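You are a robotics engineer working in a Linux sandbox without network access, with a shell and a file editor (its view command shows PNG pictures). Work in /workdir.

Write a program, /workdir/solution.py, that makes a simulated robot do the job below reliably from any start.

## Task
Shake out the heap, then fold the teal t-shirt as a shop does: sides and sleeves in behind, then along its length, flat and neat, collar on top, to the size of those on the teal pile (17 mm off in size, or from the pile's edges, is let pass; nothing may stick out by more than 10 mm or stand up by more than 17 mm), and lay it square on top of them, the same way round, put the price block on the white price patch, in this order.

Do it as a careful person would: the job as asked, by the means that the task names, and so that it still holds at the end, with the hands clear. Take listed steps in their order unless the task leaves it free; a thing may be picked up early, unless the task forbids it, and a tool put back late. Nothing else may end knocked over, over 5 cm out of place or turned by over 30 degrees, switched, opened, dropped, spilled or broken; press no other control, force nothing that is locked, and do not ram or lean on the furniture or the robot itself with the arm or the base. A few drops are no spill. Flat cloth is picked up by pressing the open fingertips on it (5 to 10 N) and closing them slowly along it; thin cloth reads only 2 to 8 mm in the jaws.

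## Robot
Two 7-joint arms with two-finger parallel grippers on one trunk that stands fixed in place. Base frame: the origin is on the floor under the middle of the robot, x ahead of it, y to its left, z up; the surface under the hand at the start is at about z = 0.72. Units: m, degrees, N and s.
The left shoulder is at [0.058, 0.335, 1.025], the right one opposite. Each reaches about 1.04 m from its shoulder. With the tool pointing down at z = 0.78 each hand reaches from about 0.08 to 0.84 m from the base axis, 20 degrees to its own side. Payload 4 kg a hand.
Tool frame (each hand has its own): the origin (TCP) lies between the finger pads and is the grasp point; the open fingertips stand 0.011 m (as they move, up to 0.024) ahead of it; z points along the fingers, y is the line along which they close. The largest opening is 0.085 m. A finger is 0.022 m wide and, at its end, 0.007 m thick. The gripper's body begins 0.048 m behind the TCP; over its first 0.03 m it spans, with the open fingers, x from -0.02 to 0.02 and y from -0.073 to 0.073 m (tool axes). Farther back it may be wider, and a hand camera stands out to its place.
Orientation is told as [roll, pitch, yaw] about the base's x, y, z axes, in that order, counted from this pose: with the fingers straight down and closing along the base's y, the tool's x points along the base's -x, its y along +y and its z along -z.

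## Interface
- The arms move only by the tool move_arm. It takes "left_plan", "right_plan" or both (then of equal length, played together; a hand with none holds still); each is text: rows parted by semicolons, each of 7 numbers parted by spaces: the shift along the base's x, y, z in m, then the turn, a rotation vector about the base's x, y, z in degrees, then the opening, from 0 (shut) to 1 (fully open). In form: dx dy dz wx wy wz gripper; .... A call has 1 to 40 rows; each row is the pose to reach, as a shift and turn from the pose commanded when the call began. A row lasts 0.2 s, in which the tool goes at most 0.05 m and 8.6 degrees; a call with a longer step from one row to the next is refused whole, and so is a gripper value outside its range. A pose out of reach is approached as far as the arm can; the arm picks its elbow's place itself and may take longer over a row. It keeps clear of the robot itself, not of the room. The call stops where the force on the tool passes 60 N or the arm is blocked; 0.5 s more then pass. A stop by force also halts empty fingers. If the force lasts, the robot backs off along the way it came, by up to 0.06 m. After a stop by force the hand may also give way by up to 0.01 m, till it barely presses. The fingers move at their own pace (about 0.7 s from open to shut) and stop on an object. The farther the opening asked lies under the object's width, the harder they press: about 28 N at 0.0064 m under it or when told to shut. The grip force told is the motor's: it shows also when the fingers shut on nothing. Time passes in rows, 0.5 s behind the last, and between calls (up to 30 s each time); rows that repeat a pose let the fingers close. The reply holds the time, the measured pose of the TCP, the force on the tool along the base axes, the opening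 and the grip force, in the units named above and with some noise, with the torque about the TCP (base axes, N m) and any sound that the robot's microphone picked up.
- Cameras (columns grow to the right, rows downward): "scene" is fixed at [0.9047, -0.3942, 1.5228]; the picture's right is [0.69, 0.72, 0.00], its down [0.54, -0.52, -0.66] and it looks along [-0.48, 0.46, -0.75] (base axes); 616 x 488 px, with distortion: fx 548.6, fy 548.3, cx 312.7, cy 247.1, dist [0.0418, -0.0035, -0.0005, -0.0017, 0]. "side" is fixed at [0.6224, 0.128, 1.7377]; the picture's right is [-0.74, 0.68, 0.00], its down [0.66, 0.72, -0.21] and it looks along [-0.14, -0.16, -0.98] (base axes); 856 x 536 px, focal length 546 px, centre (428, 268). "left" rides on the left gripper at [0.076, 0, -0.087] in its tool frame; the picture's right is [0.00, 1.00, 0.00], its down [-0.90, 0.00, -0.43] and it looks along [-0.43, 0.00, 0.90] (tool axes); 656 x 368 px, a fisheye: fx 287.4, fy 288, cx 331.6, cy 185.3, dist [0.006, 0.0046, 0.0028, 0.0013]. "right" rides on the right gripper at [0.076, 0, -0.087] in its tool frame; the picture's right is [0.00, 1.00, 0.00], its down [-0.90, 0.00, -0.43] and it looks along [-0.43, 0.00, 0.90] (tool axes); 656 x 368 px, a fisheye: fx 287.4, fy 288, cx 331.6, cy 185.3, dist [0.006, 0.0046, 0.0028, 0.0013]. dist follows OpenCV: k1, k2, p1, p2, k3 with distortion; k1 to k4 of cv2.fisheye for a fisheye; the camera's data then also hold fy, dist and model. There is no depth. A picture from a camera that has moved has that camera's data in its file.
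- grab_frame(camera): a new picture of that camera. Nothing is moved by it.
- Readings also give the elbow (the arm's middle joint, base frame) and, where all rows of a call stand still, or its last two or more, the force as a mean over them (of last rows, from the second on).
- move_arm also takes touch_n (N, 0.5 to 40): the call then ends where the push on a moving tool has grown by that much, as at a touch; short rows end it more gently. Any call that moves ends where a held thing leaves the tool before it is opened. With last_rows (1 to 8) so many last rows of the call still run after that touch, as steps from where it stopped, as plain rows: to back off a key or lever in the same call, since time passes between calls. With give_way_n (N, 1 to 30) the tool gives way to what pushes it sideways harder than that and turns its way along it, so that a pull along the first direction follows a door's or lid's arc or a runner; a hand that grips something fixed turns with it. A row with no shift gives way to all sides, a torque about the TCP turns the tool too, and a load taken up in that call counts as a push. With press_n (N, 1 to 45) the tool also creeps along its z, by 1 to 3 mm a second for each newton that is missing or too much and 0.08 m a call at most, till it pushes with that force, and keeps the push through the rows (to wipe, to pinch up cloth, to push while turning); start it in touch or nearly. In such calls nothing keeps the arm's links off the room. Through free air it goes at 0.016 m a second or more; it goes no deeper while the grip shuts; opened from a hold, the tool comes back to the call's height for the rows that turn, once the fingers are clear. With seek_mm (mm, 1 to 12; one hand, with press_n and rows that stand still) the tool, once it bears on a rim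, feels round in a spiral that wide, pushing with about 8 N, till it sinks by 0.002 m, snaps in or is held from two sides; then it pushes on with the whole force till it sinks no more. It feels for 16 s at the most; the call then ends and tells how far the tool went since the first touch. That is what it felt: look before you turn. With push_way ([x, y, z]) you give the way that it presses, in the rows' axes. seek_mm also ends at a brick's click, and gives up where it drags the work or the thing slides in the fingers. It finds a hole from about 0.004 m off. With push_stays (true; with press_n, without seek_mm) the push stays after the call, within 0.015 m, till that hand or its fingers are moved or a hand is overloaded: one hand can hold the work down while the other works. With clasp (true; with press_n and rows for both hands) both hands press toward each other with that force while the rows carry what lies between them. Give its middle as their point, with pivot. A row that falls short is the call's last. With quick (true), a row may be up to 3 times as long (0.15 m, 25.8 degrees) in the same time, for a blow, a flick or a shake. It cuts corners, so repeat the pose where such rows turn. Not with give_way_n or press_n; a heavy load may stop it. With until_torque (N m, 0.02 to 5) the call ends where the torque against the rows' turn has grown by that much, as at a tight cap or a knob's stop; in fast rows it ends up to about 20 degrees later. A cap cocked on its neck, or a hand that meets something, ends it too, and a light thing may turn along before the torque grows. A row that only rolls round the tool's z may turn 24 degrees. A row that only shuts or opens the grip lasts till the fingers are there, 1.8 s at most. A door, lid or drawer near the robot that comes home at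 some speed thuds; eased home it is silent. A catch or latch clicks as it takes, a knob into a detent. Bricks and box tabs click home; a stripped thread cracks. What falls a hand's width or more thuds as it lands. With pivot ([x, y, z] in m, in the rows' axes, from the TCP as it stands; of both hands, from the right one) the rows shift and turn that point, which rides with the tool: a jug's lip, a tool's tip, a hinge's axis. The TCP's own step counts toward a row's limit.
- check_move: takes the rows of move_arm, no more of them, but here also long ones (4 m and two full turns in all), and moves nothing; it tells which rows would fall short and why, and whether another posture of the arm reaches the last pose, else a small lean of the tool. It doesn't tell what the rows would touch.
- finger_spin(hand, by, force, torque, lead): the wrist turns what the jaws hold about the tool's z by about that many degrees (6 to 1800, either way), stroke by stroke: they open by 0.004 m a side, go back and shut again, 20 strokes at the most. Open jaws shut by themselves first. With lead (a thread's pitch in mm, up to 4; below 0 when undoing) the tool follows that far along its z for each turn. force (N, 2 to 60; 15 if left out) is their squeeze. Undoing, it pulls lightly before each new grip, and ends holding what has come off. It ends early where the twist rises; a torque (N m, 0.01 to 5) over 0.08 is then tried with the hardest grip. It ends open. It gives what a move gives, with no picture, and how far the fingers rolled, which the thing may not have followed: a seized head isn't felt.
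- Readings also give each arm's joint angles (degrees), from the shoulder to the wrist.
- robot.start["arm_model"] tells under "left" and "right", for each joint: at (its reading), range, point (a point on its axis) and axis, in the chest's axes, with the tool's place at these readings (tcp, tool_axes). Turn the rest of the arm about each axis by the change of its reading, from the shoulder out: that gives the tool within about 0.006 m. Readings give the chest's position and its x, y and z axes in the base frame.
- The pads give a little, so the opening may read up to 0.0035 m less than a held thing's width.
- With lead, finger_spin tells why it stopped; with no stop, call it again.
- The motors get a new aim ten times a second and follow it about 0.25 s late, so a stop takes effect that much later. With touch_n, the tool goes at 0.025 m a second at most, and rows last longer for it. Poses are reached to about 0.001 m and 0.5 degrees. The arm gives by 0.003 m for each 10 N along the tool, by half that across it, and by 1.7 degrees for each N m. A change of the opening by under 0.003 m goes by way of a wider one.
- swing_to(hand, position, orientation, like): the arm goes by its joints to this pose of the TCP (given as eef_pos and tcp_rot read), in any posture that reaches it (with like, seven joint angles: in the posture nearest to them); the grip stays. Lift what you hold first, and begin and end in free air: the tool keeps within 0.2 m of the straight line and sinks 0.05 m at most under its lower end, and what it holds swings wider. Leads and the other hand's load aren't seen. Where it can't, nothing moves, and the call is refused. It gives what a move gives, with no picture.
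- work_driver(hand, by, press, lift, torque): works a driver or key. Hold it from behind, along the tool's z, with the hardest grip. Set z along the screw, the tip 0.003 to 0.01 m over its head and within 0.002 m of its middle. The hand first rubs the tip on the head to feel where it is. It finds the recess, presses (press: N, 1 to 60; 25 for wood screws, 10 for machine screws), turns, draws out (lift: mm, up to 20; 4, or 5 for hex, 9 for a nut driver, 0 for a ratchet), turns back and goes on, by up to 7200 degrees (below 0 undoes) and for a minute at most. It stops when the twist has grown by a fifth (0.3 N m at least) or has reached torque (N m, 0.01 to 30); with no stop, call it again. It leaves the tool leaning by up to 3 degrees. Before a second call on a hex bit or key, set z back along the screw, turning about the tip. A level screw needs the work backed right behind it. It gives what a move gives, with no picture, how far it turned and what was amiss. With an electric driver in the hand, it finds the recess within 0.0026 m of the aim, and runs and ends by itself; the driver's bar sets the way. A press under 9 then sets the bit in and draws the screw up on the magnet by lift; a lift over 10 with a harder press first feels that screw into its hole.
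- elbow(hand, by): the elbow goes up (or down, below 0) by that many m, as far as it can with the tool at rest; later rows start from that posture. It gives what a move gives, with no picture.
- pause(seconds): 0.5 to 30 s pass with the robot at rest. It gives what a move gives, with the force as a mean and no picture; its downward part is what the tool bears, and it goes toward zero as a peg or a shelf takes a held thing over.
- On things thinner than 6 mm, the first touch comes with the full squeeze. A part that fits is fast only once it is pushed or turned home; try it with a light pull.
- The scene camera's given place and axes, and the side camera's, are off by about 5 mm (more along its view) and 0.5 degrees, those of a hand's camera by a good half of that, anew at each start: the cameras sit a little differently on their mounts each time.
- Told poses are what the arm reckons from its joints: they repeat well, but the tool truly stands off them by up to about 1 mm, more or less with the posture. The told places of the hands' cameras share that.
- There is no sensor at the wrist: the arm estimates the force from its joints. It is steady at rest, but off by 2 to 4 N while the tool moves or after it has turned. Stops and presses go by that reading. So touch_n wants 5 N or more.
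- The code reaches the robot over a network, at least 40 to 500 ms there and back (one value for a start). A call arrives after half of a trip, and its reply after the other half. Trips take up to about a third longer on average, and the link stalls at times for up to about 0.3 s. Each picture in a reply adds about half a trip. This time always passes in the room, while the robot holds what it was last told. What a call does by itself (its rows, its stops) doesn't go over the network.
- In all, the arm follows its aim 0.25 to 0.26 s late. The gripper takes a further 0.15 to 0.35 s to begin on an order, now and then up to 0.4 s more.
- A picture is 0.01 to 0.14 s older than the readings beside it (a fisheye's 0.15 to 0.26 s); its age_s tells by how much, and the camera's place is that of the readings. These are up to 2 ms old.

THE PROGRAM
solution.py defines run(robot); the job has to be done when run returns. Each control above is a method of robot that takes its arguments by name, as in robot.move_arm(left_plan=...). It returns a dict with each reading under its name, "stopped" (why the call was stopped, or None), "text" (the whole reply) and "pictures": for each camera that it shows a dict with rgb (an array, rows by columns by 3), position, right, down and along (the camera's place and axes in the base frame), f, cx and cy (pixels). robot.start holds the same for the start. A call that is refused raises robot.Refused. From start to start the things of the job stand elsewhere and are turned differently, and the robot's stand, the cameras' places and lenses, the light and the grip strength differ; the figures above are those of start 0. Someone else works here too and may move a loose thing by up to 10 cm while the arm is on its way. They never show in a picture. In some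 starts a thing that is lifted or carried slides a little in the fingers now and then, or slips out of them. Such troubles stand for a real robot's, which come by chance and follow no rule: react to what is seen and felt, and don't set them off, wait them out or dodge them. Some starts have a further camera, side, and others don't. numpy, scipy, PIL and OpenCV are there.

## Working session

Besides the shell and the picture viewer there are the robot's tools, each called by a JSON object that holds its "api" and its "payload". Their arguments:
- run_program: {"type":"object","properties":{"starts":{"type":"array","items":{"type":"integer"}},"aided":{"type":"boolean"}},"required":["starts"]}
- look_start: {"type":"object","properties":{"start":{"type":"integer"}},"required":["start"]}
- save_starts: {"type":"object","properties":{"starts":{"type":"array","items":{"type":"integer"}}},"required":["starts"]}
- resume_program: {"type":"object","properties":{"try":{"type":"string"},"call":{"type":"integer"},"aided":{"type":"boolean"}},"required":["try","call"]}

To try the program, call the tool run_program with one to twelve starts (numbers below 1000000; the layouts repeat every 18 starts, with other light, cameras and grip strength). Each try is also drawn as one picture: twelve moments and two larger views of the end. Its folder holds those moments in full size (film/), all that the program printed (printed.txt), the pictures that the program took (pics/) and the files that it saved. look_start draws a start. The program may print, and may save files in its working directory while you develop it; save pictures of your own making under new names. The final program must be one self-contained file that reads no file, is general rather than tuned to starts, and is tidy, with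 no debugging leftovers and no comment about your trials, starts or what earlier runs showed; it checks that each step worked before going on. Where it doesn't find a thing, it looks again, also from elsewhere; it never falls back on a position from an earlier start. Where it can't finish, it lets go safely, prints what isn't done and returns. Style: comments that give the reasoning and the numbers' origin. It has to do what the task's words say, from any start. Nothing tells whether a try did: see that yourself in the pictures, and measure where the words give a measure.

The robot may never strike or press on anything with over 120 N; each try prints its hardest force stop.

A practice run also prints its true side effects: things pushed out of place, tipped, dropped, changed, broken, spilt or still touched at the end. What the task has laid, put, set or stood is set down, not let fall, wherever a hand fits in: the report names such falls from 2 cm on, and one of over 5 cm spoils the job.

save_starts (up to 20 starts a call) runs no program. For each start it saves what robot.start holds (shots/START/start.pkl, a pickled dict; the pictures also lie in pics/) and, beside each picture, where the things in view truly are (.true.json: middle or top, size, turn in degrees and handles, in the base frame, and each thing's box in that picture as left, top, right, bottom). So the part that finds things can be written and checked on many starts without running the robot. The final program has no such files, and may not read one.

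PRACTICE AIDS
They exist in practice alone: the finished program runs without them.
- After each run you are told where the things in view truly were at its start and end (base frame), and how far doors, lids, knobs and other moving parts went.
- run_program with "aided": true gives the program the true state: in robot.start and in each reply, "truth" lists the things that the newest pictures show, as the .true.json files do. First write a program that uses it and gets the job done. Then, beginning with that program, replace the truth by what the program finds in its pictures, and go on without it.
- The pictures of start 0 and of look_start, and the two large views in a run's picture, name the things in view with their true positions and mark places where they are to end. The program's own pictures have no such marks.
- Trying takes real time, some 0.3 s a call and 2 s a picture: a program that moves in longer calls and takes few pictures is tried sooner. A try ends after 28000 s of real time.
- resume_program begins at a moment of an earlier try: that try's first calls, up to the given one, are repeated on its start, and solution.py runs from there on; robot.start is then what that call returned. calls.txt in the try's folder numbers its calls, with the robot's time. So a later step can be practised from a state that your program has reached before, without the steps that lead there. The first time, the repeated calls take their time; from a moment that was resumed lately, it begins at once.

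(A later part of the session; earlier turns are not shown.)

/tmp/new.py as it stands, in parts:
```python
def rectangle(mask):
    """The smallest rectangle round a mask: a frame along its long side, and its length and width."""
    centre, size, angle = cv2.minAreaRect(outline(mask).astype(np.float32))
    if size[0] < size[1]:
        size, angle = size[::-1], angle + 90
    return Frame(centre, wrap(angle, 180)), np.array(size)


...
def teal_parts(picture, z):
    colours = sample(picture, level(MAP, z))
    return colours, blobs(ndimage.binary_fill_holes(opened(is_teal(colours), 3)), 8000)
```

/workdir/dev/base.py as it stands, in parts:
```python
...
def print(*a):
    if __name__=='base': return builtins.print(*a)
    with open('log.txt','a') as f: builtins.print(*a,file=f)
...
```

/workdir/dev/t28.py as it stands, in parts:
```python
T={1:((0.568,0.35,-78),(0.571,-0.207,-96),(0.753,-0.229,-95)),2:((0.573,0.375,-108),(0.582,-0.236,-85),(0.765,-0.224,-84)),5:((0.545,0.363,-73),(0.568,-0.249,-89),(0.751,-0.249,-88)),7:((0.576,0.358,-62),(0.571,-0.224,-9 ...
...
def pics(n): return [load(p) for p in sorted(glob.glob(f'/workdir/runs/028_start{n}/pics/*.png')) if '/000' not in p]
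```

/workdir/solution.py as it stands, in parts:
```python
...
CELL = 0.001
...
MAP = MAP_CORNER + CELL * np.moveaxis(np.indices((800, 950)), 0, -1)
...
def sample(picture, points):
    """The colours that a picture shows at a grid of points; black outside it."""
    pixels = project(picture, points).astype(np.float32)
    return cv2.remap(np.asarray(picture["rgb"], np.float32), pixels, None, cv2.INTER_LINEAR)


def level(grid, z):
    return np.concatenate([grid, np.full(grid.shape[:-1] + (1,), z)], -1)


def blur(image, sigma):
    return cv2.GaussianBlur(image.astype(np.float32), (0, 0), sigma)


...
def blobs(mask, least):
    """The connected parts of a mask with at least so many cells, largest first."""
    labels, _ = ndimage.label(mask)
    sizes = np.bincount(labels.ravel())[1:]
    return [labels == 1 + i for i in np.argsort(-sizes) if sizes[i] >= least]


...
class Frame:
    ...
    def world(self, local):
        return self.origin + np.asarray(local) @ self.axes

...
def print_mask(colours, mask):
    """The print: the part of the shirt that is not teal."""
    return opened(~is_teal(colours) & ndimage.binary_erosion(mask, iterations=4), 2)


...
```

```bash
cd /workdir && cat dev/mock.py dev/pk.py dev/tv.py dev/st.py dev/sv.py dev/pv.py dev/cv.sh dev/t28.py dev/tfit.py dev/cam.py; ls runs | tr '\n' ' '; ls runs/023_start0 runs/023_start0/pics
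```

```text
import sys; sys.path.insert(0,'/workdir/dev')
from kin import *
import json,runpy,os
def spheres(h,q,w=0.5):
    p,R,P,A=fk(h,q); S=[]
    for a,b,r in ((P[1],P[3],0.05),(P[3],P[5],0.047),(P[5],p-0.11*R[:,2],0.044)):
        for t in np.linspace(0,1,12): S.append([*(a*(1-t)+b*t),r])
    for l,r in (([0.076,0,-0.1],0.028),([0.06,0.03,-0.17],0.02),([0.06,-0.03,-0.17],0.02),([0,0.04+0.013*w,-0.065],0.022),([0,-0.04-0.013*w,-0.065],0.022),([0,0.005+0.042*w,0.005],0.013),([0,-0.005-0.042*w,0.005],0.013),([0,0.015+0.04*w,-0.025],0.016),([0,-0.015-0.04*w,-0.025],0.016)):
        S.append([*(p+R@l),r])
    return np.array(S)
def gap(A,B): return (np.linalg.norm(A[:,None,:3]-B[None,:,:3],axis=2)-A[:,None,3]-B[None,:,3]).min()
class Mock:
    class Refused(Exception): pass
    def __init__(s,n=3,verbose=False):
        s.start=pickle.load(open(f'/workdir/shots/{n}/start.pkl','rb')); s.start['truth']=json.load(open(f'/workdir/shots/{n}/pics/000_side.true.json'))['things']
        s.q={h:np.array(s.start[h+'_joint angles']) for h in HANDS}; s.g={h:1 for h in HANDS}; s.t=0; s.n=0; s.verbose=verbose
    def reply(s):
        s.n+=1; r=dict(s.start); r['t']=s.t
        for h in HANDS:
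            p,R,P,A=fk(h,s.q[h]); r[h+'_eef_pos']=p.round(4).tolist(); r[h+'_tcp_rot']=Rot.from_matrix(R@R0.T).as_euler('xyz',degrees=True).round(1).tolist()
            r[h+'_joint angles']=s.q[h].round(1).tolist(); r[h+'_width']=max(0.003,s.g[h]*0.085); r[h+'_elbow']=P[3].round(3).tolist()
        return r
    def grab_frame(s,camera): return s.reply()
    def pause(s,seconds): s.t+=seconds; return s.reply()
    def elbow(s,hand,by): return s.reply()
    def swing_to(s,hand,position,orientation,like):
        s.q[hand]=solve(hand,like,np.array(position),rpy(*orientation)); s.t+=5; return s.reply()
    def move_arm(s,left_plan=None,right_plan=None,**kw):
        rows={h:np.array([[float(v) for v in r.split()] for r in t.split(';')]) for h,t in zip(HANDS,(left_plan,right_plan)) if t}
        N=len(next(iter(rows.values()))); assert all(len(r)==N for r in rows.values()) and N<=40
        z={h:fk(h,s.q[h])[:2] for h in HANDS}; w={}; k=3 if kw.get('quick') else 1
        def note(key,v,lim):
            if v<lim: w[key]=round(float(min(w.get(key,9e9),v)),3)
        for i in range(N):
            for h,r in rows.items():
                pr=r[i-1] if i else np.zeros(7)
                assert np.linalg.norm(r[i,:3]-pr[:3])<=0.05*k and np.degrees((Rot.from_rotvec(r[i,3:6],degrees=True)*Rot.from_rotvec(pr[3:6],degrees=True).inv()).magnitude())<=8.6*k,'long step'
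                p=z[h][0]+r[i,:3]; q=solve(h,s.q[h],p,Rot.from_rotvec(r[i,3:6],degrees=True).as_matrix()@z[h][1]); s.g[h]=r[i,6]
                note(h+' jump',-np.abs(q-s.q[h]).max(),-20*k); s.q[h]=q
                note(h+' short',-np.linalg.norm(fk(h,q)[0]-p),-0.002); lim=np.array(AM[h]['range']); m=np.minimum(q-lim[:,0],lim[:,1]-q)
                note(h+' joint%d'%(m.argmin()+1),m.min(),5)
            L,Rr=(spheres(h,s.q[h],s.g[h]) for h in HANDS)
            note('arms',gap(L,Rr),0.04); note('wall',(0.505-L[:,1]-L[:,3]).min(),0.03)
            note('post',(np.hypot(np.maximum(0,0.72-Rr[:,0]),np.maximum(0,Rr[:,1]+0.39))-Rr[:,3]).min(),0.03)
        s.t+=0.2*N+0.5; s.trace=getattr(s,'trace',[])+['%d:%.1f/%.1f'%(s.n+1,s.g['left'],s.g['right'])]
        import traceback
        if w or s.verbose: builtins.print('call',s.n+1,[f'{f.name}:{f.lineno}' for f in traceback.extract_stack()[-4:-2]],'rows',N,w,{h:s.q[h].round().astype(int).tolist() for h in rows})
        return s.reply()
if __name__=='__main__':
    import warnings; warnings.simplefilter('ignore')
    os.makedirs('/tmp/mock',exist_ok=True); os.chdir('/tmp/mock'); open('log.txt','w'); m=Mock(int(sys.argv[1]) if len(sys.argv)>1 else 3)
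    g={'__name__':'sol'}; exec(compile(open('/workdir/solution.py').read(),'solution.py','exec'),g)
    if os.environ.get("RESUME"):
        a=g["Arms"](m); [a.swing(h,g["rest_pose"](h)) for h in HANDS]; m.start=m.reply(); m.n=0; m.t=0
    if len(sys.argv)>2: exec(open(sys.argv[2]).read(),g)
    g.get('main',g['run'])(m); builtins.print('mock ok, t',m.t,'calls',m.n,*[t for i,t in enumerate(m.trace) if not i or t.split(':')[1]!=m.trace[i-1].split(':')[1]])
import sys,glob,re
# pk.py run idx... : the idx-th pictures that the program took, for every start of a run
for d in sorted(glob.glob('/workdir/runs/%s*'%sys.argv[1]),key=lambda s:int(s.split('start')[1])):
    P=[p for p in sorted(glob.glob(d+'/pics/*.png')) if not p.split('/')[-1].startswith('000')]
    for i in sys.argv[2:]:
        pre,_,k=i.rpartition(':')
        if -len(P)<=int(k)<len(P): print((pre+':' if pre else '')+P[int(k)].replace('/workdir/',''))
import sys,glob; sys.path.insert(0,'/workdir/dev')
from cam import *
# tv.py cols files...   (prefix r: raw)
o=[]; k=dict(x0=0.46,x1=1.02,y0=-0.15,y1=0.45,res=0.00125); cols=int(sys.argv[1])
for f in sys.argv[2:]:
    if f.startswith('r:'):
        im=cv2.imread(f[2:])[...,::-1]; h,w=im.shape[:2]; s=max(448/h,480/w)*0.85; im=cv2.resize(im,None,fx=s,fy=s,interpolation=cv2.INTER_CUBIC); x=(im.shape[1]-480)//2; im=im[:448,max(x,0):max(x,0)+480]; im=np.pad(im,((0,448-im.shape[0]),(0,480-im.shape[1]),(0,0))).copy()
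    elif f.startswith('p:'):
        kk=dict(x0=0.6,x1=0.936,y0=-0.42,y1=-0.06,res=0.00075); im=grid(top(load(f[2:]),z=0.78,**kk),**kk)[:448,:480].copy()
    else: im=grid(top(load(f),z=0.725,**k),**k)[:448,:480].copy()
    cv2.putText(im,f.replace('runs/','').replace('pics/','').replace('.png',''),(60,440),0,0.45,(255,255,255)); o.append(im)
o+=[o[0]*0]*(-len(o)%cols)
cv2.imwrite('/workdir/pics/m.png',np.vstack([np.hstack(o[i:i+cols]) for i in range(0,len(o),cols)])[...,::-1])
import sys; sys.path.insert(0,'/workdir/dev')
from cam import *
def height(cs,k,z0=0.71,z1=0.79,dz=0.001,win=5):
    zs=np.arange(z0,z1,dz); V=[]
    cs=[dict(c,rgb=np.log(c['rgb'].astype(np.float32).sum(2)+30)) for c in cs]
    G=lambda a,s:cv2.GaussianBlur(a,(0,0),s)
    for z in zs:
        I=[]
        for c in cs:
            a=top(c,z=z,**k); a=G(a,0.8)-G(a,4); I.append(a/np.sqrt(G(a*a,win)+1e-5))
        V.append(G(np.var(I,0),win))
    V=np.array(V); return zs[V.argmin(0)],V.min(0)
def show(files,k,base):
    cs=[load(f) for f in files]; H,q=height(cs,k,0.71,base+0.08)
    im=grid(top(cs[0],z=base+0.015,**k),**k)[...,::-1]
    h=cv2.applyColorMap(np.clip((H-base+0.005)/0.065*255,0,255).astype(np.uint8),cv2.COLORMAP_TURBO)
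    for r in range(20,H.shape[0],30):
        for c in range(10,H.shape[1]-20,30): cv2.putText(h,'%d'%round((H[r,c]-base)*1000),(c-8,r+4),0,0.35,(0,0,0))
    return np.hstack([im,h])
if __name__=='__main__':
    x,y,base=map(float,sys.argv[1:4])
    cv2.imwrite('/workdir/pics/h.png',show(sys.argv[4:],dict(x0=x-0.17,x1=x+0.17,y0=y-0.15,y1=y+0.15,res=0.0007),base))
import sys; sys.path.insert(0,'/workdir/dev')
from st import *
f=sys.argv[1:]; k=dict(x0=0.48,x1=0.96,y0=-0.01,y1=0.26,res=0.0009)
cv2.imwrite('/workdir/pics/m.png',np.hstack([show(f[i:i+2],k,0.72) for i in range(0,len(f),2)]))
import sys; sys.path.insert(0,'/workdir/dev')
from st import *
f=sys.argv[1:]; k=dict(x0=0.60,x1=0.92,y0=-0.39,y1=-0.10,res=0.0008)
o=[show(f[i:i+2],k,0.771) for i in range(0,len(f),2)]
for a,n in zip(o,f[::2]): cv2.putText(a,n.split('/')[1],(50,390),0,0.5,(0,0,255))
o+=[o[0]*0]*(len(o)%2)
cv2.imwrite('/workdir/pics/m.png',np.vstack([np.hstack(o[i:i+2]) for i in range(0,len(o),2)]))
#!/bin/bash
# cv.sh run : carry views
cd /workdir; d=$(ls -d runs/$1*|head -1); cut -d@ -f1 $d/log.txt | grep -v "^#.*pile_views" | cut -c1-200; tail -1 $d/log.txt
python3 dev/tv.py 3 $(python3 dev/pk.py $1 r:-5 r:-4 r:-3); python3 dev/st.py ${2:-0.751} ${3:--0.254} ${4:-0.771} $(python3 dev/pk.py $1 -2 -1)
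python3 -c "
import cv2,numpy as np
a,b=cv2.imread('pics/m.png')[:380],cv2.imread('pics/h.png'); a=cv2.resize(a,None,fx=b.shape[1]/a.shape[1],fy=b.shape[1]/a.shape[1],interpolation=cv2.INTER_AREA); cv2.imwrite('pics/m.png',np.vstack([a,b]))"
T={1:((0.568,0.35,-78),(0.571,-0.207,-96),(0.753,-0.229,-95)),2:((0.573,0.375,-108),(0.582,-0.236,-85),(0.765,-0.224,-84)),5:((0.545,0.363,-73),(0.568,-0.249,-89),(0.751,-0.249,-88)),7:((0.576,0.358,-62),(0.571,-0.224,-95),(0.752,-0.244,-94)),10:((0.579,0.379,-62),(0.598,-0.244,-85),(0.78,-0.231,-84)),12:((0.568,0.395,-64),(0.57,-0.237,-90),(0.753,-0.238,-88)),14:((0.532,0.344,-81),(0.599,-0.257,-89),(0.781,-0.258,-88)),17:((0.561,0.35,-90),(0.57,-0.239,-91),(0.753,-0.245,-90))}
import sys,glob; sys.path.insert(0,'/workdir/dev'); sys.path.insert(0,'/workdir')
from cam import load
def pics(n): return [load(p) for p in sorted(glob.glob(f'/workdir/runs/028_start{n}/pics/*.png')) if '/000' not in p]
import sys,glob,time; sys.path.insert(0,'/workdir/dev'); sys.path.insert(0,'/workdir')
from cam import load
from solution import *
o=[]
for f in sys.argv[1:]:
    p=load(f); t=time.time(); m=shirt_mask(p); fr,q=fit_shirt(m); col=sample(p,level(MAP,0.725)); pm=print_mask(col,m); T=filled(fr.world(SHIRT))
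    print(f,fr.origin.round(3),round(fr.angle,1),'q %.2f'%q,'print',pm.sum(),fr.local(MAP[pm].mean(0)).round(3) if pm.any() else '','iou %.2f'%((T&m).sum()/(T|m).sum()),'%.1fs'%(time.time()-t))
    im=col.astype(np.uint8); im[T&~ndimage.binary_erosion(T,iterations=2)]=(255,0,0); im[m&~ndimage.binary_erosion(m)]=(255,255,255)
    o.append(cv2.resize(im[60:620,290:900][::-1,::-1,::-1],(480,440),interpolation=cv2.INTER_AREA))
o+=[o[0]*0]*(-len(o)%4)
cv2.imwrite('/workdir/pics/m.png',np.vstack([np.hstack(o[i:i+4]) for i in range(0,len(o),4)]))
import numpy as np, cv2, json
def project(c, P):
    P=np.asarray(P,float); d=P-np.asarray(c['position'])
    x=d@np.asarray(c['right']); y=d@np.asarray(c['down']); z=d@np.asarray(c['along'])
    f=c['f']; fy=c.get('fy',f); k=c.get('dist')
    if c.get('model')=='fisheye':
        r=np.hypot(x,y)+1e-12; th=np.arctan2(r,z); t2=th*th
        s=th*(1+t2*(k[0]+t2*(k[1]+t2*(k[2]+t2*k[3]))))/r
        a,b=x*s,y*s
    else:
        z=np.maximum(z,1e-3); a,b=x/z,y/z
        if k is not None:
            r2=np.minimum(a*a+b*b,2); g=1+r2*(k[0]+r2*(k[1]+r2*k[4]))
            a,b=a*g+2*k[2]*a*b+k[3]*(r2+2*a*a), b*g+k[2]*(r2+2*b*b)+2*k[3]*a*b
    return np.stack([f*a+c['cx'],fy*b+c['cy']],-1)
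def top(c,z=0.72,x0=0.4,x1=1.25,y0=-0.5,y1=0.55,res=0.001):
    xs=np.arange(x1,x0,-res); ys=np.arange(y1,y0,-res)
    X,Y=np.meshgrid(xs,ys,indexing='ij')
    uv=project(c,np.stack([X,Y,np.full_like(X,z)],-1)).astype(np.float32)
    return cv2.remap(c['rgb'],uv[...,0],uv[...,1],cv2.INTER_CUBIC)
def grid(im,x0=0.4,x1=1.25,y0=-0.5,y1=0.55,res=0.001):
    im=im.copy()
    for x in np.arange(np.ceil(x0*10)/10,x1,0.1):
        r=int((x1-x)/res); cv2.line(im,(0,r),(12,r),(255,0,0),1); cv2.putText(im,'%.1f'%x,(14,r+4),0,0.4,(255,0,0))
        for y in np.arange(np.ceil(y0*10)/10,y1,0.1):
            c=int((y1-y)/res); cv2.drawMarker(im,(c,r),(255,0,0),0,5)
    for y in np.arange(np.ceil(y0*10)/10,y1,0.1):
        c=int((y1-y)/res); cv2.putText(im,'%.1f'%y,(c-10,12),0,0.4,(255,0,0))
    return im
def load(p):
    c=json.load(open(p.replace('.png','.json'))); c['rgb']=cv2.imread(p)[...,::-1].copy(); return c
003_start3 004_start3 005_start11 005_start13 005_start2 005_start3 006_start0 006_start1 006_start11 006_start13 006_start2 006_start3 006_start6 006_start8 007_start0 007_start11 007_start13 007_start2 007_start3 007_start6 008_start0 009_start0 010_start0 011_start0 012_start0 013_start0 014_start0 014_start1 014_start13 014_start15 014_start2 014_start3 014_start4 014_start5 014_start6 014_start7 014_start8 014_start9 015_start0 015_start1 015_start13 015_start2 015_start3 015_start4 015_start6 015_start8 016_start0 017_start0 018_start0 019_start0 020_start0 021_start0 022_start0 023_start0 024_start0 025_start0 026_start0 027_start0 028_start1 028_start10 028_start12 028_start14 028_start17 028_start2 028_start5 028_start7 runs/023_start0:
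calls.txt
film
film.png
log.txt
pics
printed.txt
solution.py

runs/023_start0/pics:
069_left.json
069_left.png
074_scene.json
074_scene.png
076_left.json
076_left.png
078_left.json
078_left.png
083_right.json
083_right.png
085_right.json
085_right.png
```

View /workdir/start0/pics/000_scene.png

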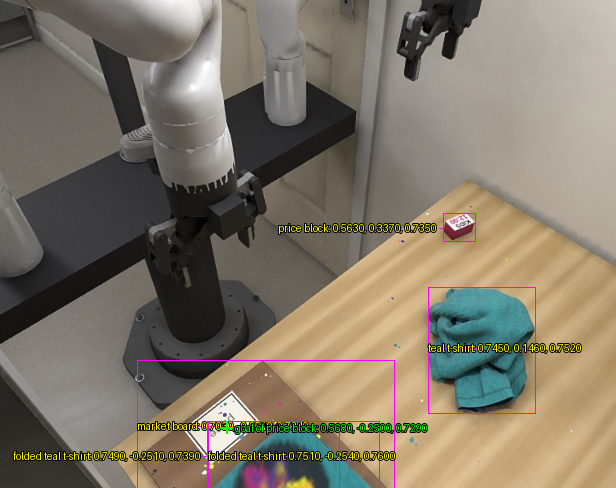

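View /workdir/start0/pics/000_side.png

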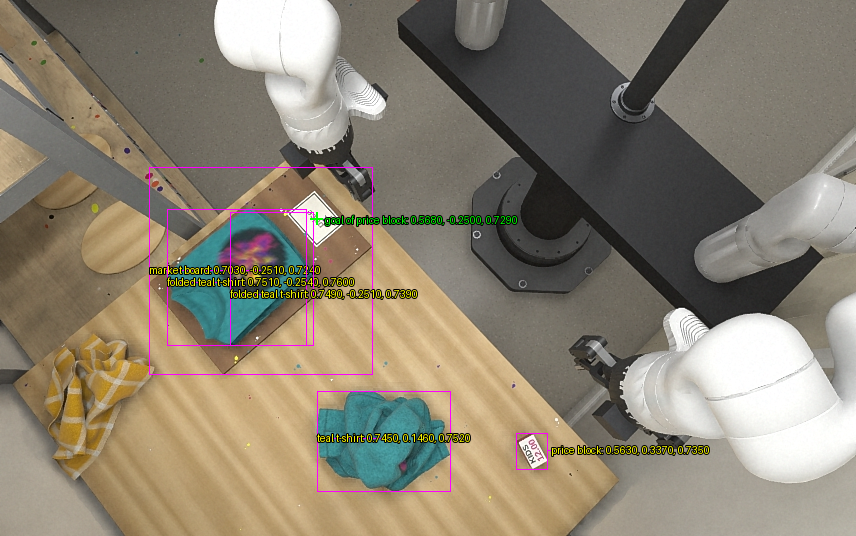

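```bash
cd /workdir && for r in 015_start0 017_start0 021_start0 022_start0 023_start0 027_start0; do echo "=== $r"; sed -n '/^def main/,/^import time/p' runs/$r/solution.py; done; sed -n '/^def carry/,/^def pile_views/p' runs/023_start0/solution.py;  sed -n '/^def spread_by_shoulders/,/^def abreast/p' runs/022_start0/solution.py; cat dev/kin.py
```

```text
=== 015_start0
def main(robot):
    arms = Arms(robot)
    for hand in HANDS:
        arms.swing(hand, rest_pose(hand))
    mask = shirt_mask(overview(arms))
    rim, middle = outline(mask), MAP[mask].mean(0)
    tip = rim[np.argmax(np.linalg.norm(rim - middle, axis=1))]
    pinch_tip(arms, "left", tip + 0.01 * unit(middle - tip))
    arms.move({"left": arms.shifted("left", 0.15 * UP)})
    span = take_lowest_tip(arms, "left")
    note("span", span)
    places = lay_diagonal(arms, span)
    mask = shirt_mask(overview(arms))
    rim = outline(mask)
    way = heading(-55)
    tip = rim[np.argmax(rim @ way)]
    pinch_tip(arms, "left", tip - 0.014 * way)
    places = (np.array([0.85, 0.08]), np.array([0.57, 0.0]))
    arms.move(both(places, 0, 0.52, (52, 50)))
    shake(arms, 0.08 * UP)
    arms.look("left"); arms.look("right"); arms.look("scene")  # DEV
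    side = 1 if variant(robot, 2) else -1
    note("side", side)
    lay_side(arms, side)
    arms.move({"right": reach("right", np.array([0.52, -0.1, 0.9]), 1.0, 40)}, {"right": rest_pose("right")})
    overview(arms)
    arms.move({"left": arms.shifted("left", (0, 0.1, 0))})
    arms.look("left")
import time, builtins, os
=== 017_start0
def main(robot):
    arms = Arms(robot)
    arms.opening = {h: 0 for h in HANDS}
    unpinch(arms, HANDS)
    shirt, q = fit_shirt(shirt_mask(overview(arms)))
    note(shirt.origin, shirt.angle, q)
    spread_by_shoulders(arms, shirt)
    overview(arms)
import time, builtins, os
=== 021_start0
def main(robot):
    arms = Arms(robot)
    st(arms)
    steps = []
    for x in (0.56, 0.595, 0.68, 0.715):
        y = 0.227 - (x - 0.5) * 0.03 - 0.008
        P = lambda z: {"left": tips_at([x, y, TABLE + z], tool(90, -10), 0.7)}
        steps += [P(0.035), P(-0.003), P(-0.003), P(0.035)]
    arms.move({"left": tips_at([0.56, 0.2, 0.85], tool(90, -10), 0.7)}, *steps[:-1])
    arms.move(steps[-1], P(0.1))
    st(arms)
import time, builtins, os
=== 022_start0
def main(robot):
    arms = Arms(robot)
    arms.opening = {h: 0 for h in HANDS}
    half = 0.125 - 0.006
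    places = np.array([(0, 0.10 + half), (0, 0.10 - half)])
    def at(x, z, lean=30):
        return both(places, np.array([x, 0]), z, (lean, lean))
    arms.move(at(0.43, 0.42, 15), at(0.43, 0.24, 15), at(0.55, 0.14, 20), at(0.70, 0.06, 50), at(0.88, 0.045, 55), at(0.89, 0.012, 50))
    unpinch(arms, HANDS)
    mask = shirt_mask(overview(arms))
    shirt, q = fit_body(mask, Frame((0.51, 0.10), 0))
    note(shirt.origin, shirt.angle, q, [np.round(edges(mask, shirt, x), 3) for x in (0.035, 0.1, 0.2)])
    tuck(arms, 1, *shirt.world([(0.36, 0.083), (0.05, 0.083)]), 0.01)
    mask = shirt_mask(overview(arms))
    note([np.round(edges(mask, shirt, x), 3) for x in (0.035, 0.1, 0.2, 0.3, 0.355)])
    tuck(arms, -1, *shirt.world([(x, edges(mask, shirt, x)[0] - 0.174) for x in (0.36, 0.05)]), 0.01)
    mask = shirt_mask(overview(arms))
    note([np.round(edges(mask, shirt, x), 3) for x in (0.035, 0.1, 0.2, 0.3, 0.355)])
    st(arms)
import time, builtins, os
=== 023_start0
def main(robot):
    arms = Arms(robot)
    pile = Frame((0.751, -0.254), 1)
    fold = Frame((0.70, 0.132), 3)
    carry(arms, fold, 0.089 - 0.04, pile, 0.771, True)
    pile_views(arms, pile)
import time, builtins, os
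=== 027_start0
def main(robot):
    arms = Arms(robot)
    T = lambda x, y, z, g=0.25: {"right": tips_at([x, y, 0.771 + z], tool(0, 20), g)}
    for x in (0.75, 0.775, 0.80):
        arms.move(T(x, -0.2, 0.06), T(x, -0.2, 0.02), T(x, -0.2, 0.003), T(x, -0.2, 0.003))
        arms.move(T(x, -0.2, 0.06)); arms.look("right")
    st(arms)
    arms.move(T(0.81, -0.27, 0.06, 0.7), T(0.81, -0.27, 0.02, 0.7), T(0.81, -0.27, 0.004, 0.7))
    arms.move({**T(0.81, -0.254, 0.004, 0.7), "rows": 3})
    arms.move(T(0.81, -0.254, 0.06, 0.7))
    st(arms)
import time, builtins, os
def carry(arms, fold, half, pile, top, peel):
    near = Frame(pile.world((-0.229 / 2 + 0.012, 0)), pile.angle)
    L = (26, 14)
    grips = abreast(fold, half, 0, TABLE, 0, leans=L)
    arms.move(abreast(fold, half + 0.06, -0.06, TABLE + 0.2, 0, 0.55, L))
    pinch(arms, {h: (fold.world((0, SIDE[h] * half)), grips[h][1]) for h in HANDS}, 0.55)
    if peel:
        arms.move(*(abreast(fold, half, x, TABLE + z, p, leans=L) for x, z, p in ((0.02, 0.05, 5), (0.1, 0.10, 30), (0.2, 0.17, 45), (0.22, 0.24, 55), (0.2, 0.31, 55))), speed=0.15)
    else:
        arms.move(abreast(fold, half, 0, TABLE + 0.13, 0, leans=L), abreast(fold, half, 0, TABLE + 0.31, 20, leans=L))
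    arms.look("scene")
    L = (30, 4)
    arms.move(abreast(near, half, 0.225, top + 0.26, 68, leans=L), {**abreast(near, half, 0.225, top + 0.245, 68, leans=L), "rows": 3})
    arms.look("left")
    arms.move(*(abreast(near, half, x, top + z, p, leans=L) for x, z, p in ((0.22, 0.195, 64), (0.13, 0.10, 48))), speed=0.15)
    arms.look("left")
    arms.move(*(abreast(near, half, x, top + z, p, leans=L) for x, z, p in ((0.04, 0.035, 45), (0.014, 0.008, 45))), speed=0.15)
    arms.move(*({**abreast(near, half, x, top + z, 45, 0.3, L), "rows": n} for x, z, n in ((0.011, 0.011, 2), (0.008, 0.011, 2), (-0.03, 0.011, 4), (-0.045, 0.12, 1))))


def pile_views(arms, pile):
def spread_by_shoulders(arms, shirt):
    grips = shirt.world([(0.358, 0.125), (0.358, -0.125)])
    pinch(arms, {h: (xy, reach(h, above(xy, 0), lean=30)[1]) for h, xy in zip(HANDS, grips)}, opening=0.35)
    half = 0.125 - 0.006
    places = np.array([(0, 0.10 + half), (0, 0.10 - half)])
    def at(x, z, lean=30):
        return both(places, np.array([x, 0]), z, (lean, lean))
    arms.move(at(0.80, 0.25), at(0.68, 0.44))
    shake(arms, np.array([-0.08, 0, 0.02]))
    arms.look("scene")  # DEV
    arms.move(at(0.43, 0.42, 15), at(0.43, 0.24, 15), at(0.55, 0.14, 20), at(0.70, 0.06, 50), at(0.855, 0.045, 55), at(0.865, 0.012, 50))
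    arms.look("side")  # DEV
    arms.check_hold(*HANDS)
    unpinch(arms, HANDS)


def tuck(arms, side, shoulder, hem, pull=0.0):
    """Folds one side in behind, along the line through a place at the shoulder and one at the hem."""
    angle = bearing(shoulder - hem)
    outward = heading(angle + 90 * side)

    def at(out, height, opening=0.0, **pace):
        return {"left": reach("left", above(shoulder + out * outward, height), opening, 30, angle - 8),
                "right": reach("right", above(hem + out * outward, height), opening, 40 if side > 0 else 30, angle + 12), **pace}

    arms.move({"left": at(0, 0.2, 0.42)["left"], "right": tips_at(above((hem[0], 0), 0.18), tool(5, 25), 0.42)})
    pinch(arms, {"left": (shoulder, at(0, 0)["left"][1]), "right": (hem, at(0, 0)["right"][1])})
    arms.move(at(-0.03, 0.06), at(-0.11, 0.15), at(-0.18, 0.17))
    arms.look("scene")  # DEV
    arms.move(at(-0.16, 0.135), at(pull - 0.08, 0.055), at(pull - 0.025, 0.03), at(pull - 0.012, 0.012), speed=0.15)
    arms.check_hold(*HANDS)
    arms.move(at(pull - 0.008, 0.012, 0.25), at(pull - 0.003, 0.012, 0.25, rows=3), at(pull + 0.025, 0.014, 0.25, rows=3),
              at(pull + 0.025, 0.1, 0.25), {"left": at(0, 0.2, 1.0)["left"], "right": tips_at(above((hem[0], -0.05), 0.2), tool(5, 25), 1.0)})


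def abreast(frame, half, ahead, z, pitch, opening=0.0, leans=(16, 16)):
import sys; sys.path.insert(0,'/workdir/dev')
from base import *
AM=pickle.load(open('/workdir/shots/0/start.pkl','rb'))['arm_model']
def fk(h,q):
    m=AM[h]; R=np.eye(3); t=np.zeros(3); P=[];A=[]
    for i in range(7):
        p=np.array(m['point'][i]); ax=np.array(m['axis'][i]); ax/=np.linalg.norm(ax)
        P.append(R@p+t+[0,0,1.025]); A.append(R@ax)
        Ri=Rot.from_rotvec(ax*np.radians(q[i]-m['at'][i])).as_matrix(); t=t+R@(p-Ri@p); R=R@Ri
    return R@m['tcp']+t+[0,0,1.025], R@np.array(m['tool_axes']).T, np.array(P), np.array(A)
def solve(h,q,p,R,lam=0.02,w=0.3):
    q=np.array(q,float)
    for it in range(100):
        pp,RR,P,A=fk(h,q); e=np.r_[p-pp,w*Rot.from_matrix(R@RR.T).as_rotvec()]
        if np.abs(e).max()<2e-4: break
        J=np.vstack([np.cross(A,pp-P).T,w*A.T]); q+=np.degrees(J.T@np.linalg.solve(J@J.T+lam**2*np.eye(6),e))
    return q
def follow(h,q,p,R,n=20):
    p0,R1,_,_=fk(h,q); w=Rot.from_matrix(R@R1.T).as_rotvec(); Q=[]
    for a in np.linspace(0,1,n+1)[1:]:
        q=solve(h,q,p0*(1-a)+np.array(p)*a,Rot.from_rotvec(w*a).as_matrix()@R1); Q.append(q)
    return np.array(Q)
if __name__=='__main__':
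    q=[12.2, 17.4, -1.0, 90.3, -0.6, 47.4, 2.1]
    print(follow('right',q,[0.5,-0.2,1.05],tool(50,95))[-1].round(1),[-69.9, 99.4, -93.9, 139.5, -8.7, -19.3, 104.3])
    Q=follow('right',q,[0.45,-0.2,1.15],tool(35,65))[-1];print(Q.round(1),[17.3, -17.9, 19.7, 134.7, -80.9, 29.6, 102.7])
    print(follow('right',Q,[0.6,0,1.15],tool(30,30))[-1].round(1),[24.2, 23.8, -12.4, 65.3, 7.8, 61.7, -6.0])
    print(follow('left',[8.1, 16.2, 0.7, 92.0, -1.9, 47.0, 3.4],[0.7,0.15,0.95],tool(-10,25))[-1].round(1),[18.6, 36.3, 2.7, 78.5, 2.3, 40.5, -8.3])
```

```bash
cd /workdir && cat runs/023_start0/calls.txt | cut -c1-100 | head -90; cat shots/0/pics/000_side.true.json | head -c 3000
```

```text
1 8.9 s swing_to
2 16.9 s swing_to
3 18.1 s move_arm
4 18.3 s grab_frame
5 22.7 s move_arm
6 24.4 s move_arm
7 28.3 s move_arm
8 30.0 s pause
9 30.2 s grab_frame
10 32.1 s move_arm
11 32.3 s grab_frame
12 34.2 s move_arm
13 34.4 s grab_frame
14 39.8 s move_arm
15 43.6 s move_arm
16 46.1 s move_arm
17 50.7 s move_arm
18 53.2 s move_arm
19 55.1 s move_arm
20 55.2 s grab_frame
21 59.9 s move_arm
22 61.9 s move_arm
23 64.6 s move_arm
24 64.7 s grab_frame
25 77.7 s move_arm
26 80.5 s move_arm
27 82.7 s move_arm
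28 88.9 s move_arm
29 91.8 s move_arm
30 94.4 s move_arm
31 94.5 s grab_frame
32 97.3 s move_arm
33 106.9 s move_arm
34 109.7 s move_arm
35 109.9 s grab_frame
36 113.6 s move_arm
37 118.3 s move_arm
38 121.3 s move_arm
39 121.4 s grab_frame
40 124.7 s move_arm
41 129.4 s move_arm
42 131.6 s move_arm
43 131.8 s grab_frame
44 135.5 s move_arm
45 139.3 s move_arm
46 141.6 s move_arm
47 141.8 s grab_frame
48 145.1 s move_arm
49 150.4 s move_arm
50 154.5 s move_arm
51 154.6 s grab_frame
52 157.9 s move_arm
53 158.0 s grab_frame
54 160.1 s move_arm
55 160.3 s grab_frame
56 162.6 s move_arm
57 165.5 s move_arm
58 172.1 s move_arm
59 172.2 s grab_frame
60 173.6 s move_arm
61 173.7 s grab_frame
{"time_s": 0.0, "things": [{"name": "teal t-shirt", "centre": [0.745, 0.146, 0.752], "corners": [[0.793, 0.028, 0.728], [0.843, 0.102, 0.722], [0.675, 0.245, 0.724], [0.644, 0.197, 0.723]], "top_z": 0.831, "own_corners": [[0.666, 0.141, 0.721], [0.738, 0.151, 0.721], [0.794, 0.048, 0.721], [0.69, 0.223, 0.721]], "lies_open": 0.2, "neck": [0.829, 0.124, 0.725], "box": [317, 391, 450, 491]}, {"name": "price block", "centre": [0.563, 0.337, 0.735], "size": [0.05, 0.03, 0.03], "yaw": -105.0, "tilt": 0, "foot_top_z": [0.72, 0.75], "box": [516, 433, 547, 469]}, {"name": "white price patch", "top": [0.568, -0.25, 0.729], "size": [0.09, 0.07], "yaw": -90.0}, {"name": "market board", "centre": [0.703, -0.251, 0.724], "size": [0.23, 0.36, 0.009], "yaw": -90.0, "tilt": 0, "foot_top_z": [0.72, 0.729], "box": [149, 167, 372, 374]}, {"name": "folded teal t-shirt", "centre": [0.751, -0.254, 0.76], "size": [0.189, 0.229, 0.021], "yaw": -89.0, "tilt": 0, "foot_top_z": [0.75, 0.771], "box": [167, 209, 306, 345]}, {"name": "folded teal t-shirt", "centre": [0.749, -0.251, 0.739], "size": [0.189, 0.229, 0.021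], "yaw": -92.0, "tilt": 0, "foot_top_z": [0.727, 0.751], "box": [230, 212, 313, 345]}]}
```

```bash
cd /workdir && ls runs/015_start1/pics runs/022_start0/pics runs/014_start1/pics | tr '\n' ' '; python3 dev/tv.py 4 $(python3 dev/pk.py 015 4)
```

```text
runs/014_start1/pics: 000_left.json 000_left.png 000_right.json 000_right.png 000_scene.json 000_scene.png 000_side.json 000_side.png 006_left.json 006_left.png  runs/015_start1/pics: 000_left.json 000_left.png 000_right.json 000_right.png 000_scene.json 000_scene.png 000_side.json 000_side.png 006_left.json 006_left.png 013_right.json 013_right.png 015_right.json 015_right.png 017_right.json 017_right.png 027_left.json 027_left.png 032_left.json 032_left.png 033_right.json 033_right.png 034_scene.json 034_scene.png 038_left.json 038_left.png 039_right.json 039_right.png 046_left.json 046_left.png 048_left.json 048_left.png  runs/022_start0/pics: 047_left.json 047_left.png 052_scene.json 052_scene.png 057_left.json 057_left.png 063_scene.json 063_scene.png 068_left.json 068_left.png 070_left.json 070_left.png 072_left.json 072_left.png 
```

View /workdir/pics/m.png

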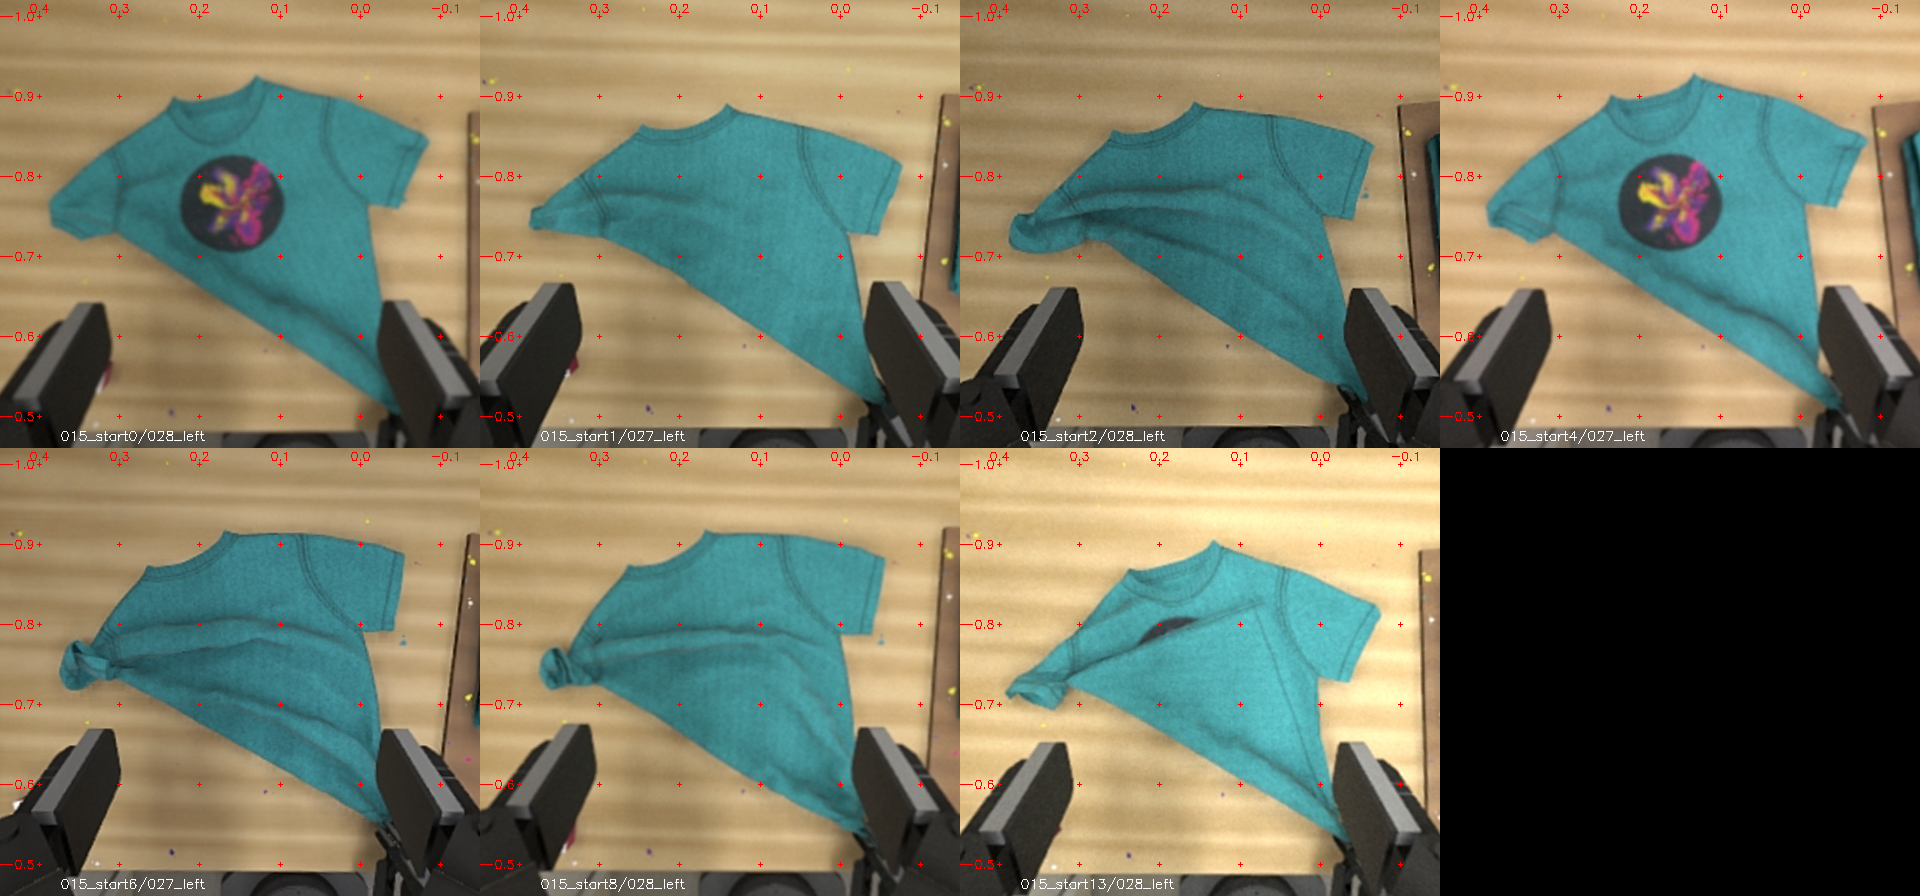

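```bash
cd /workdir && python3 dev/tv.py 4 runs/022_start0/pics/047_left.png runs/022_start0/pics/057_left.png runs/022_start0/pics/068_left.png p:runs/023_start0/pics/083_right.png r:runs/022_start0/pics/052_scene.png r:runs/023_start0/pics/074_scene.png r:runs/023_start0/pics/076_left.png r:runs/023_start0/pics/078_left.png
```

```text
(no output)
```

View /workdir/pics/m.png

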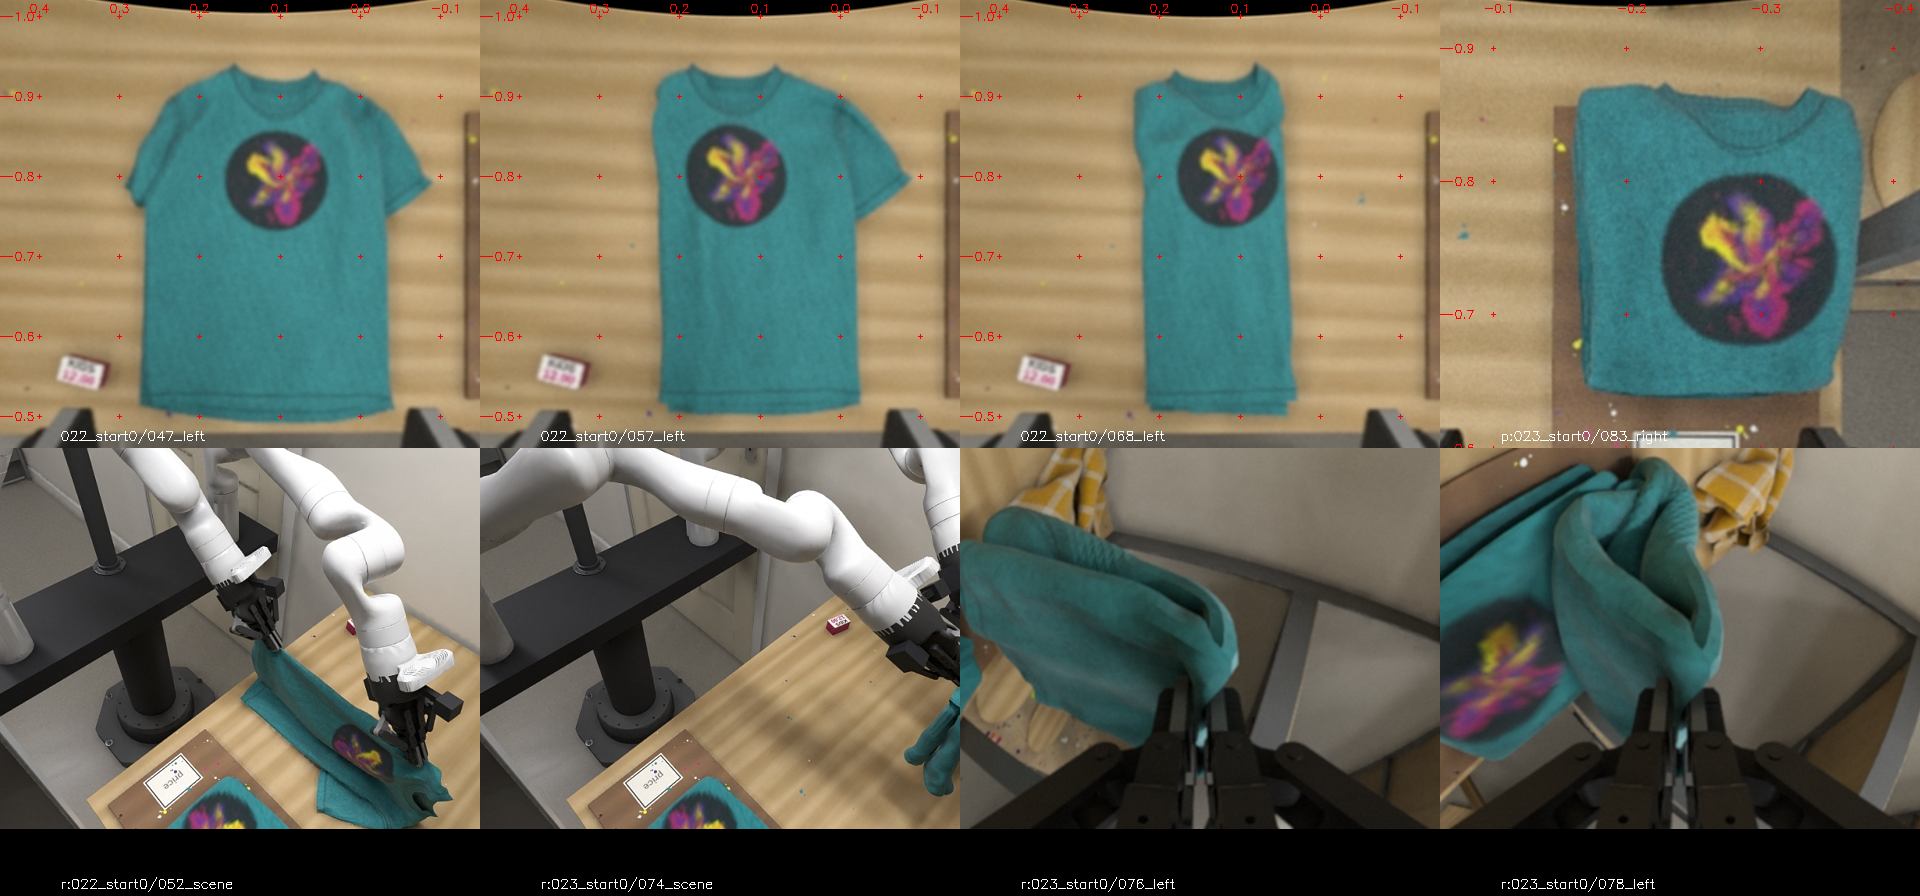

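```bash
cd /workdir && cat > /tmp/t.py <<'EOF'
import sys,time; sys.path.insert(0,'/workdir/dev')
from t28 import *
from solution import *
exec(open('/tmp/new.py').read())
def relief(pictures, grid, levels):
    greys = [dict(p, rgb=np.log(np.sum(p["rgb"], -1) + 30.0)) for p in pictures]
    costs=[]
    for z in levels:
        views = [sample(p, level(grid, z)) for p in greys]
        views = [blur(v, 0.8) - blur(v, 4) for v in views]
        a, b = (v / np.sqrt(blur(v * v, 5) + 1e-5) for v in views)
        costs.append(blur((a - b) ** 2, 6))
    return levels[np.argmin(costs, 0)]
for n in T:
    P=pics(n); a,b=P[2],P[5]
    col,parts=teal_parts(a,0.761)
    for m in parts:
        fr,size=rectangle(m)
        if fr.origin[1]<-0.1: break
    g=fr.world(np.moveaxis(np.mgrid[-0.14:0.14:CELL,-0.12:0.12:CELL],0,-1)); t=time.time()
    H=relief([a,b],g,np.arange(0.72,0.85,0.001)); top=np.median(H[50:-50,50:-50]); t=time.time()-t
    out=[]
    for p in (a,b):
        col=sample(p,level(MAP,top)); pm=blobs(print_mask(col,m),3000)[0]; pm=ndimage.binary_fill_holes(pm)
        out+=[((MAP[pm].mean(0)-T[n][2][:2])*1000).round(1),pm.sum()]
    ms=[[m for m in teal_parts(p,top-0.01)[1] if MAP[m].mean(0)[1]<-0.1][0] for p in (a,b)]
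    fr,size=rectangle(ms[0]&ms[1])
    print(n,round(top,4),np.percentile(H[50:-50,50:-50],[1,99]).round(3),'%.1fs'%t,((fr.origin-T[n][2][:2])*1000).round(1),round(fr.angle-T[n][2][2]-90,1),size.round(3),*out)
EOF
python3 /tmp/t.py
```

```text
1 0.764 [0.752 0.774] 1.5s [ 0.7 -0.4] 0.3 [0.227 0.185] [-39.5   2.7] 10703 [-40.5   3.9] 10766
2 0.769 [0.76  0.776] 1.2s [-1.9  0.8] -0.4 [0.226 0.183] [-41.8  -5.2] 9425 [-41.5  -4.1] 9539
5 0.761 [0.752 0.767] 1.2s [-5.  -1.1] 0.4 [0.224 0.183] [-45.2  -3.2] 10213 [-45.1  -2.8] 10164
7 0.763 [0.75  0.771] 1.1s [-3.3  1.4] 0.1 [0.226 0.184] [-43.1   3.5] 10486 [-44.3   4.6] 10519
10 0.767 [0.758 0.774] 1.2s [-0.9  5.4] -0.1 [0.225 0.183] [-40.5   0.6] 10211 [-40.1   1. ] 10261
12 0.767 [0.759 0.772] 1.2s [-0.  -0.1] -0.2 [0.223 0.182] [-39.8  -2.1] 10051 [-39.9  -1.6] 10026
14 0.763 [0.756 0.849] 1.2s [0.2 2.6] -0.3 [0.229 0.186] [-40.2   1. ] 10426 [-40.    1.3] 10406
17 0.757 [0.75  0.763] 1.0s [-4.  4.] 0.0 [0.224 0.182] [-44.4   2.7] 10228 [-44.1   3.2] 10181
```

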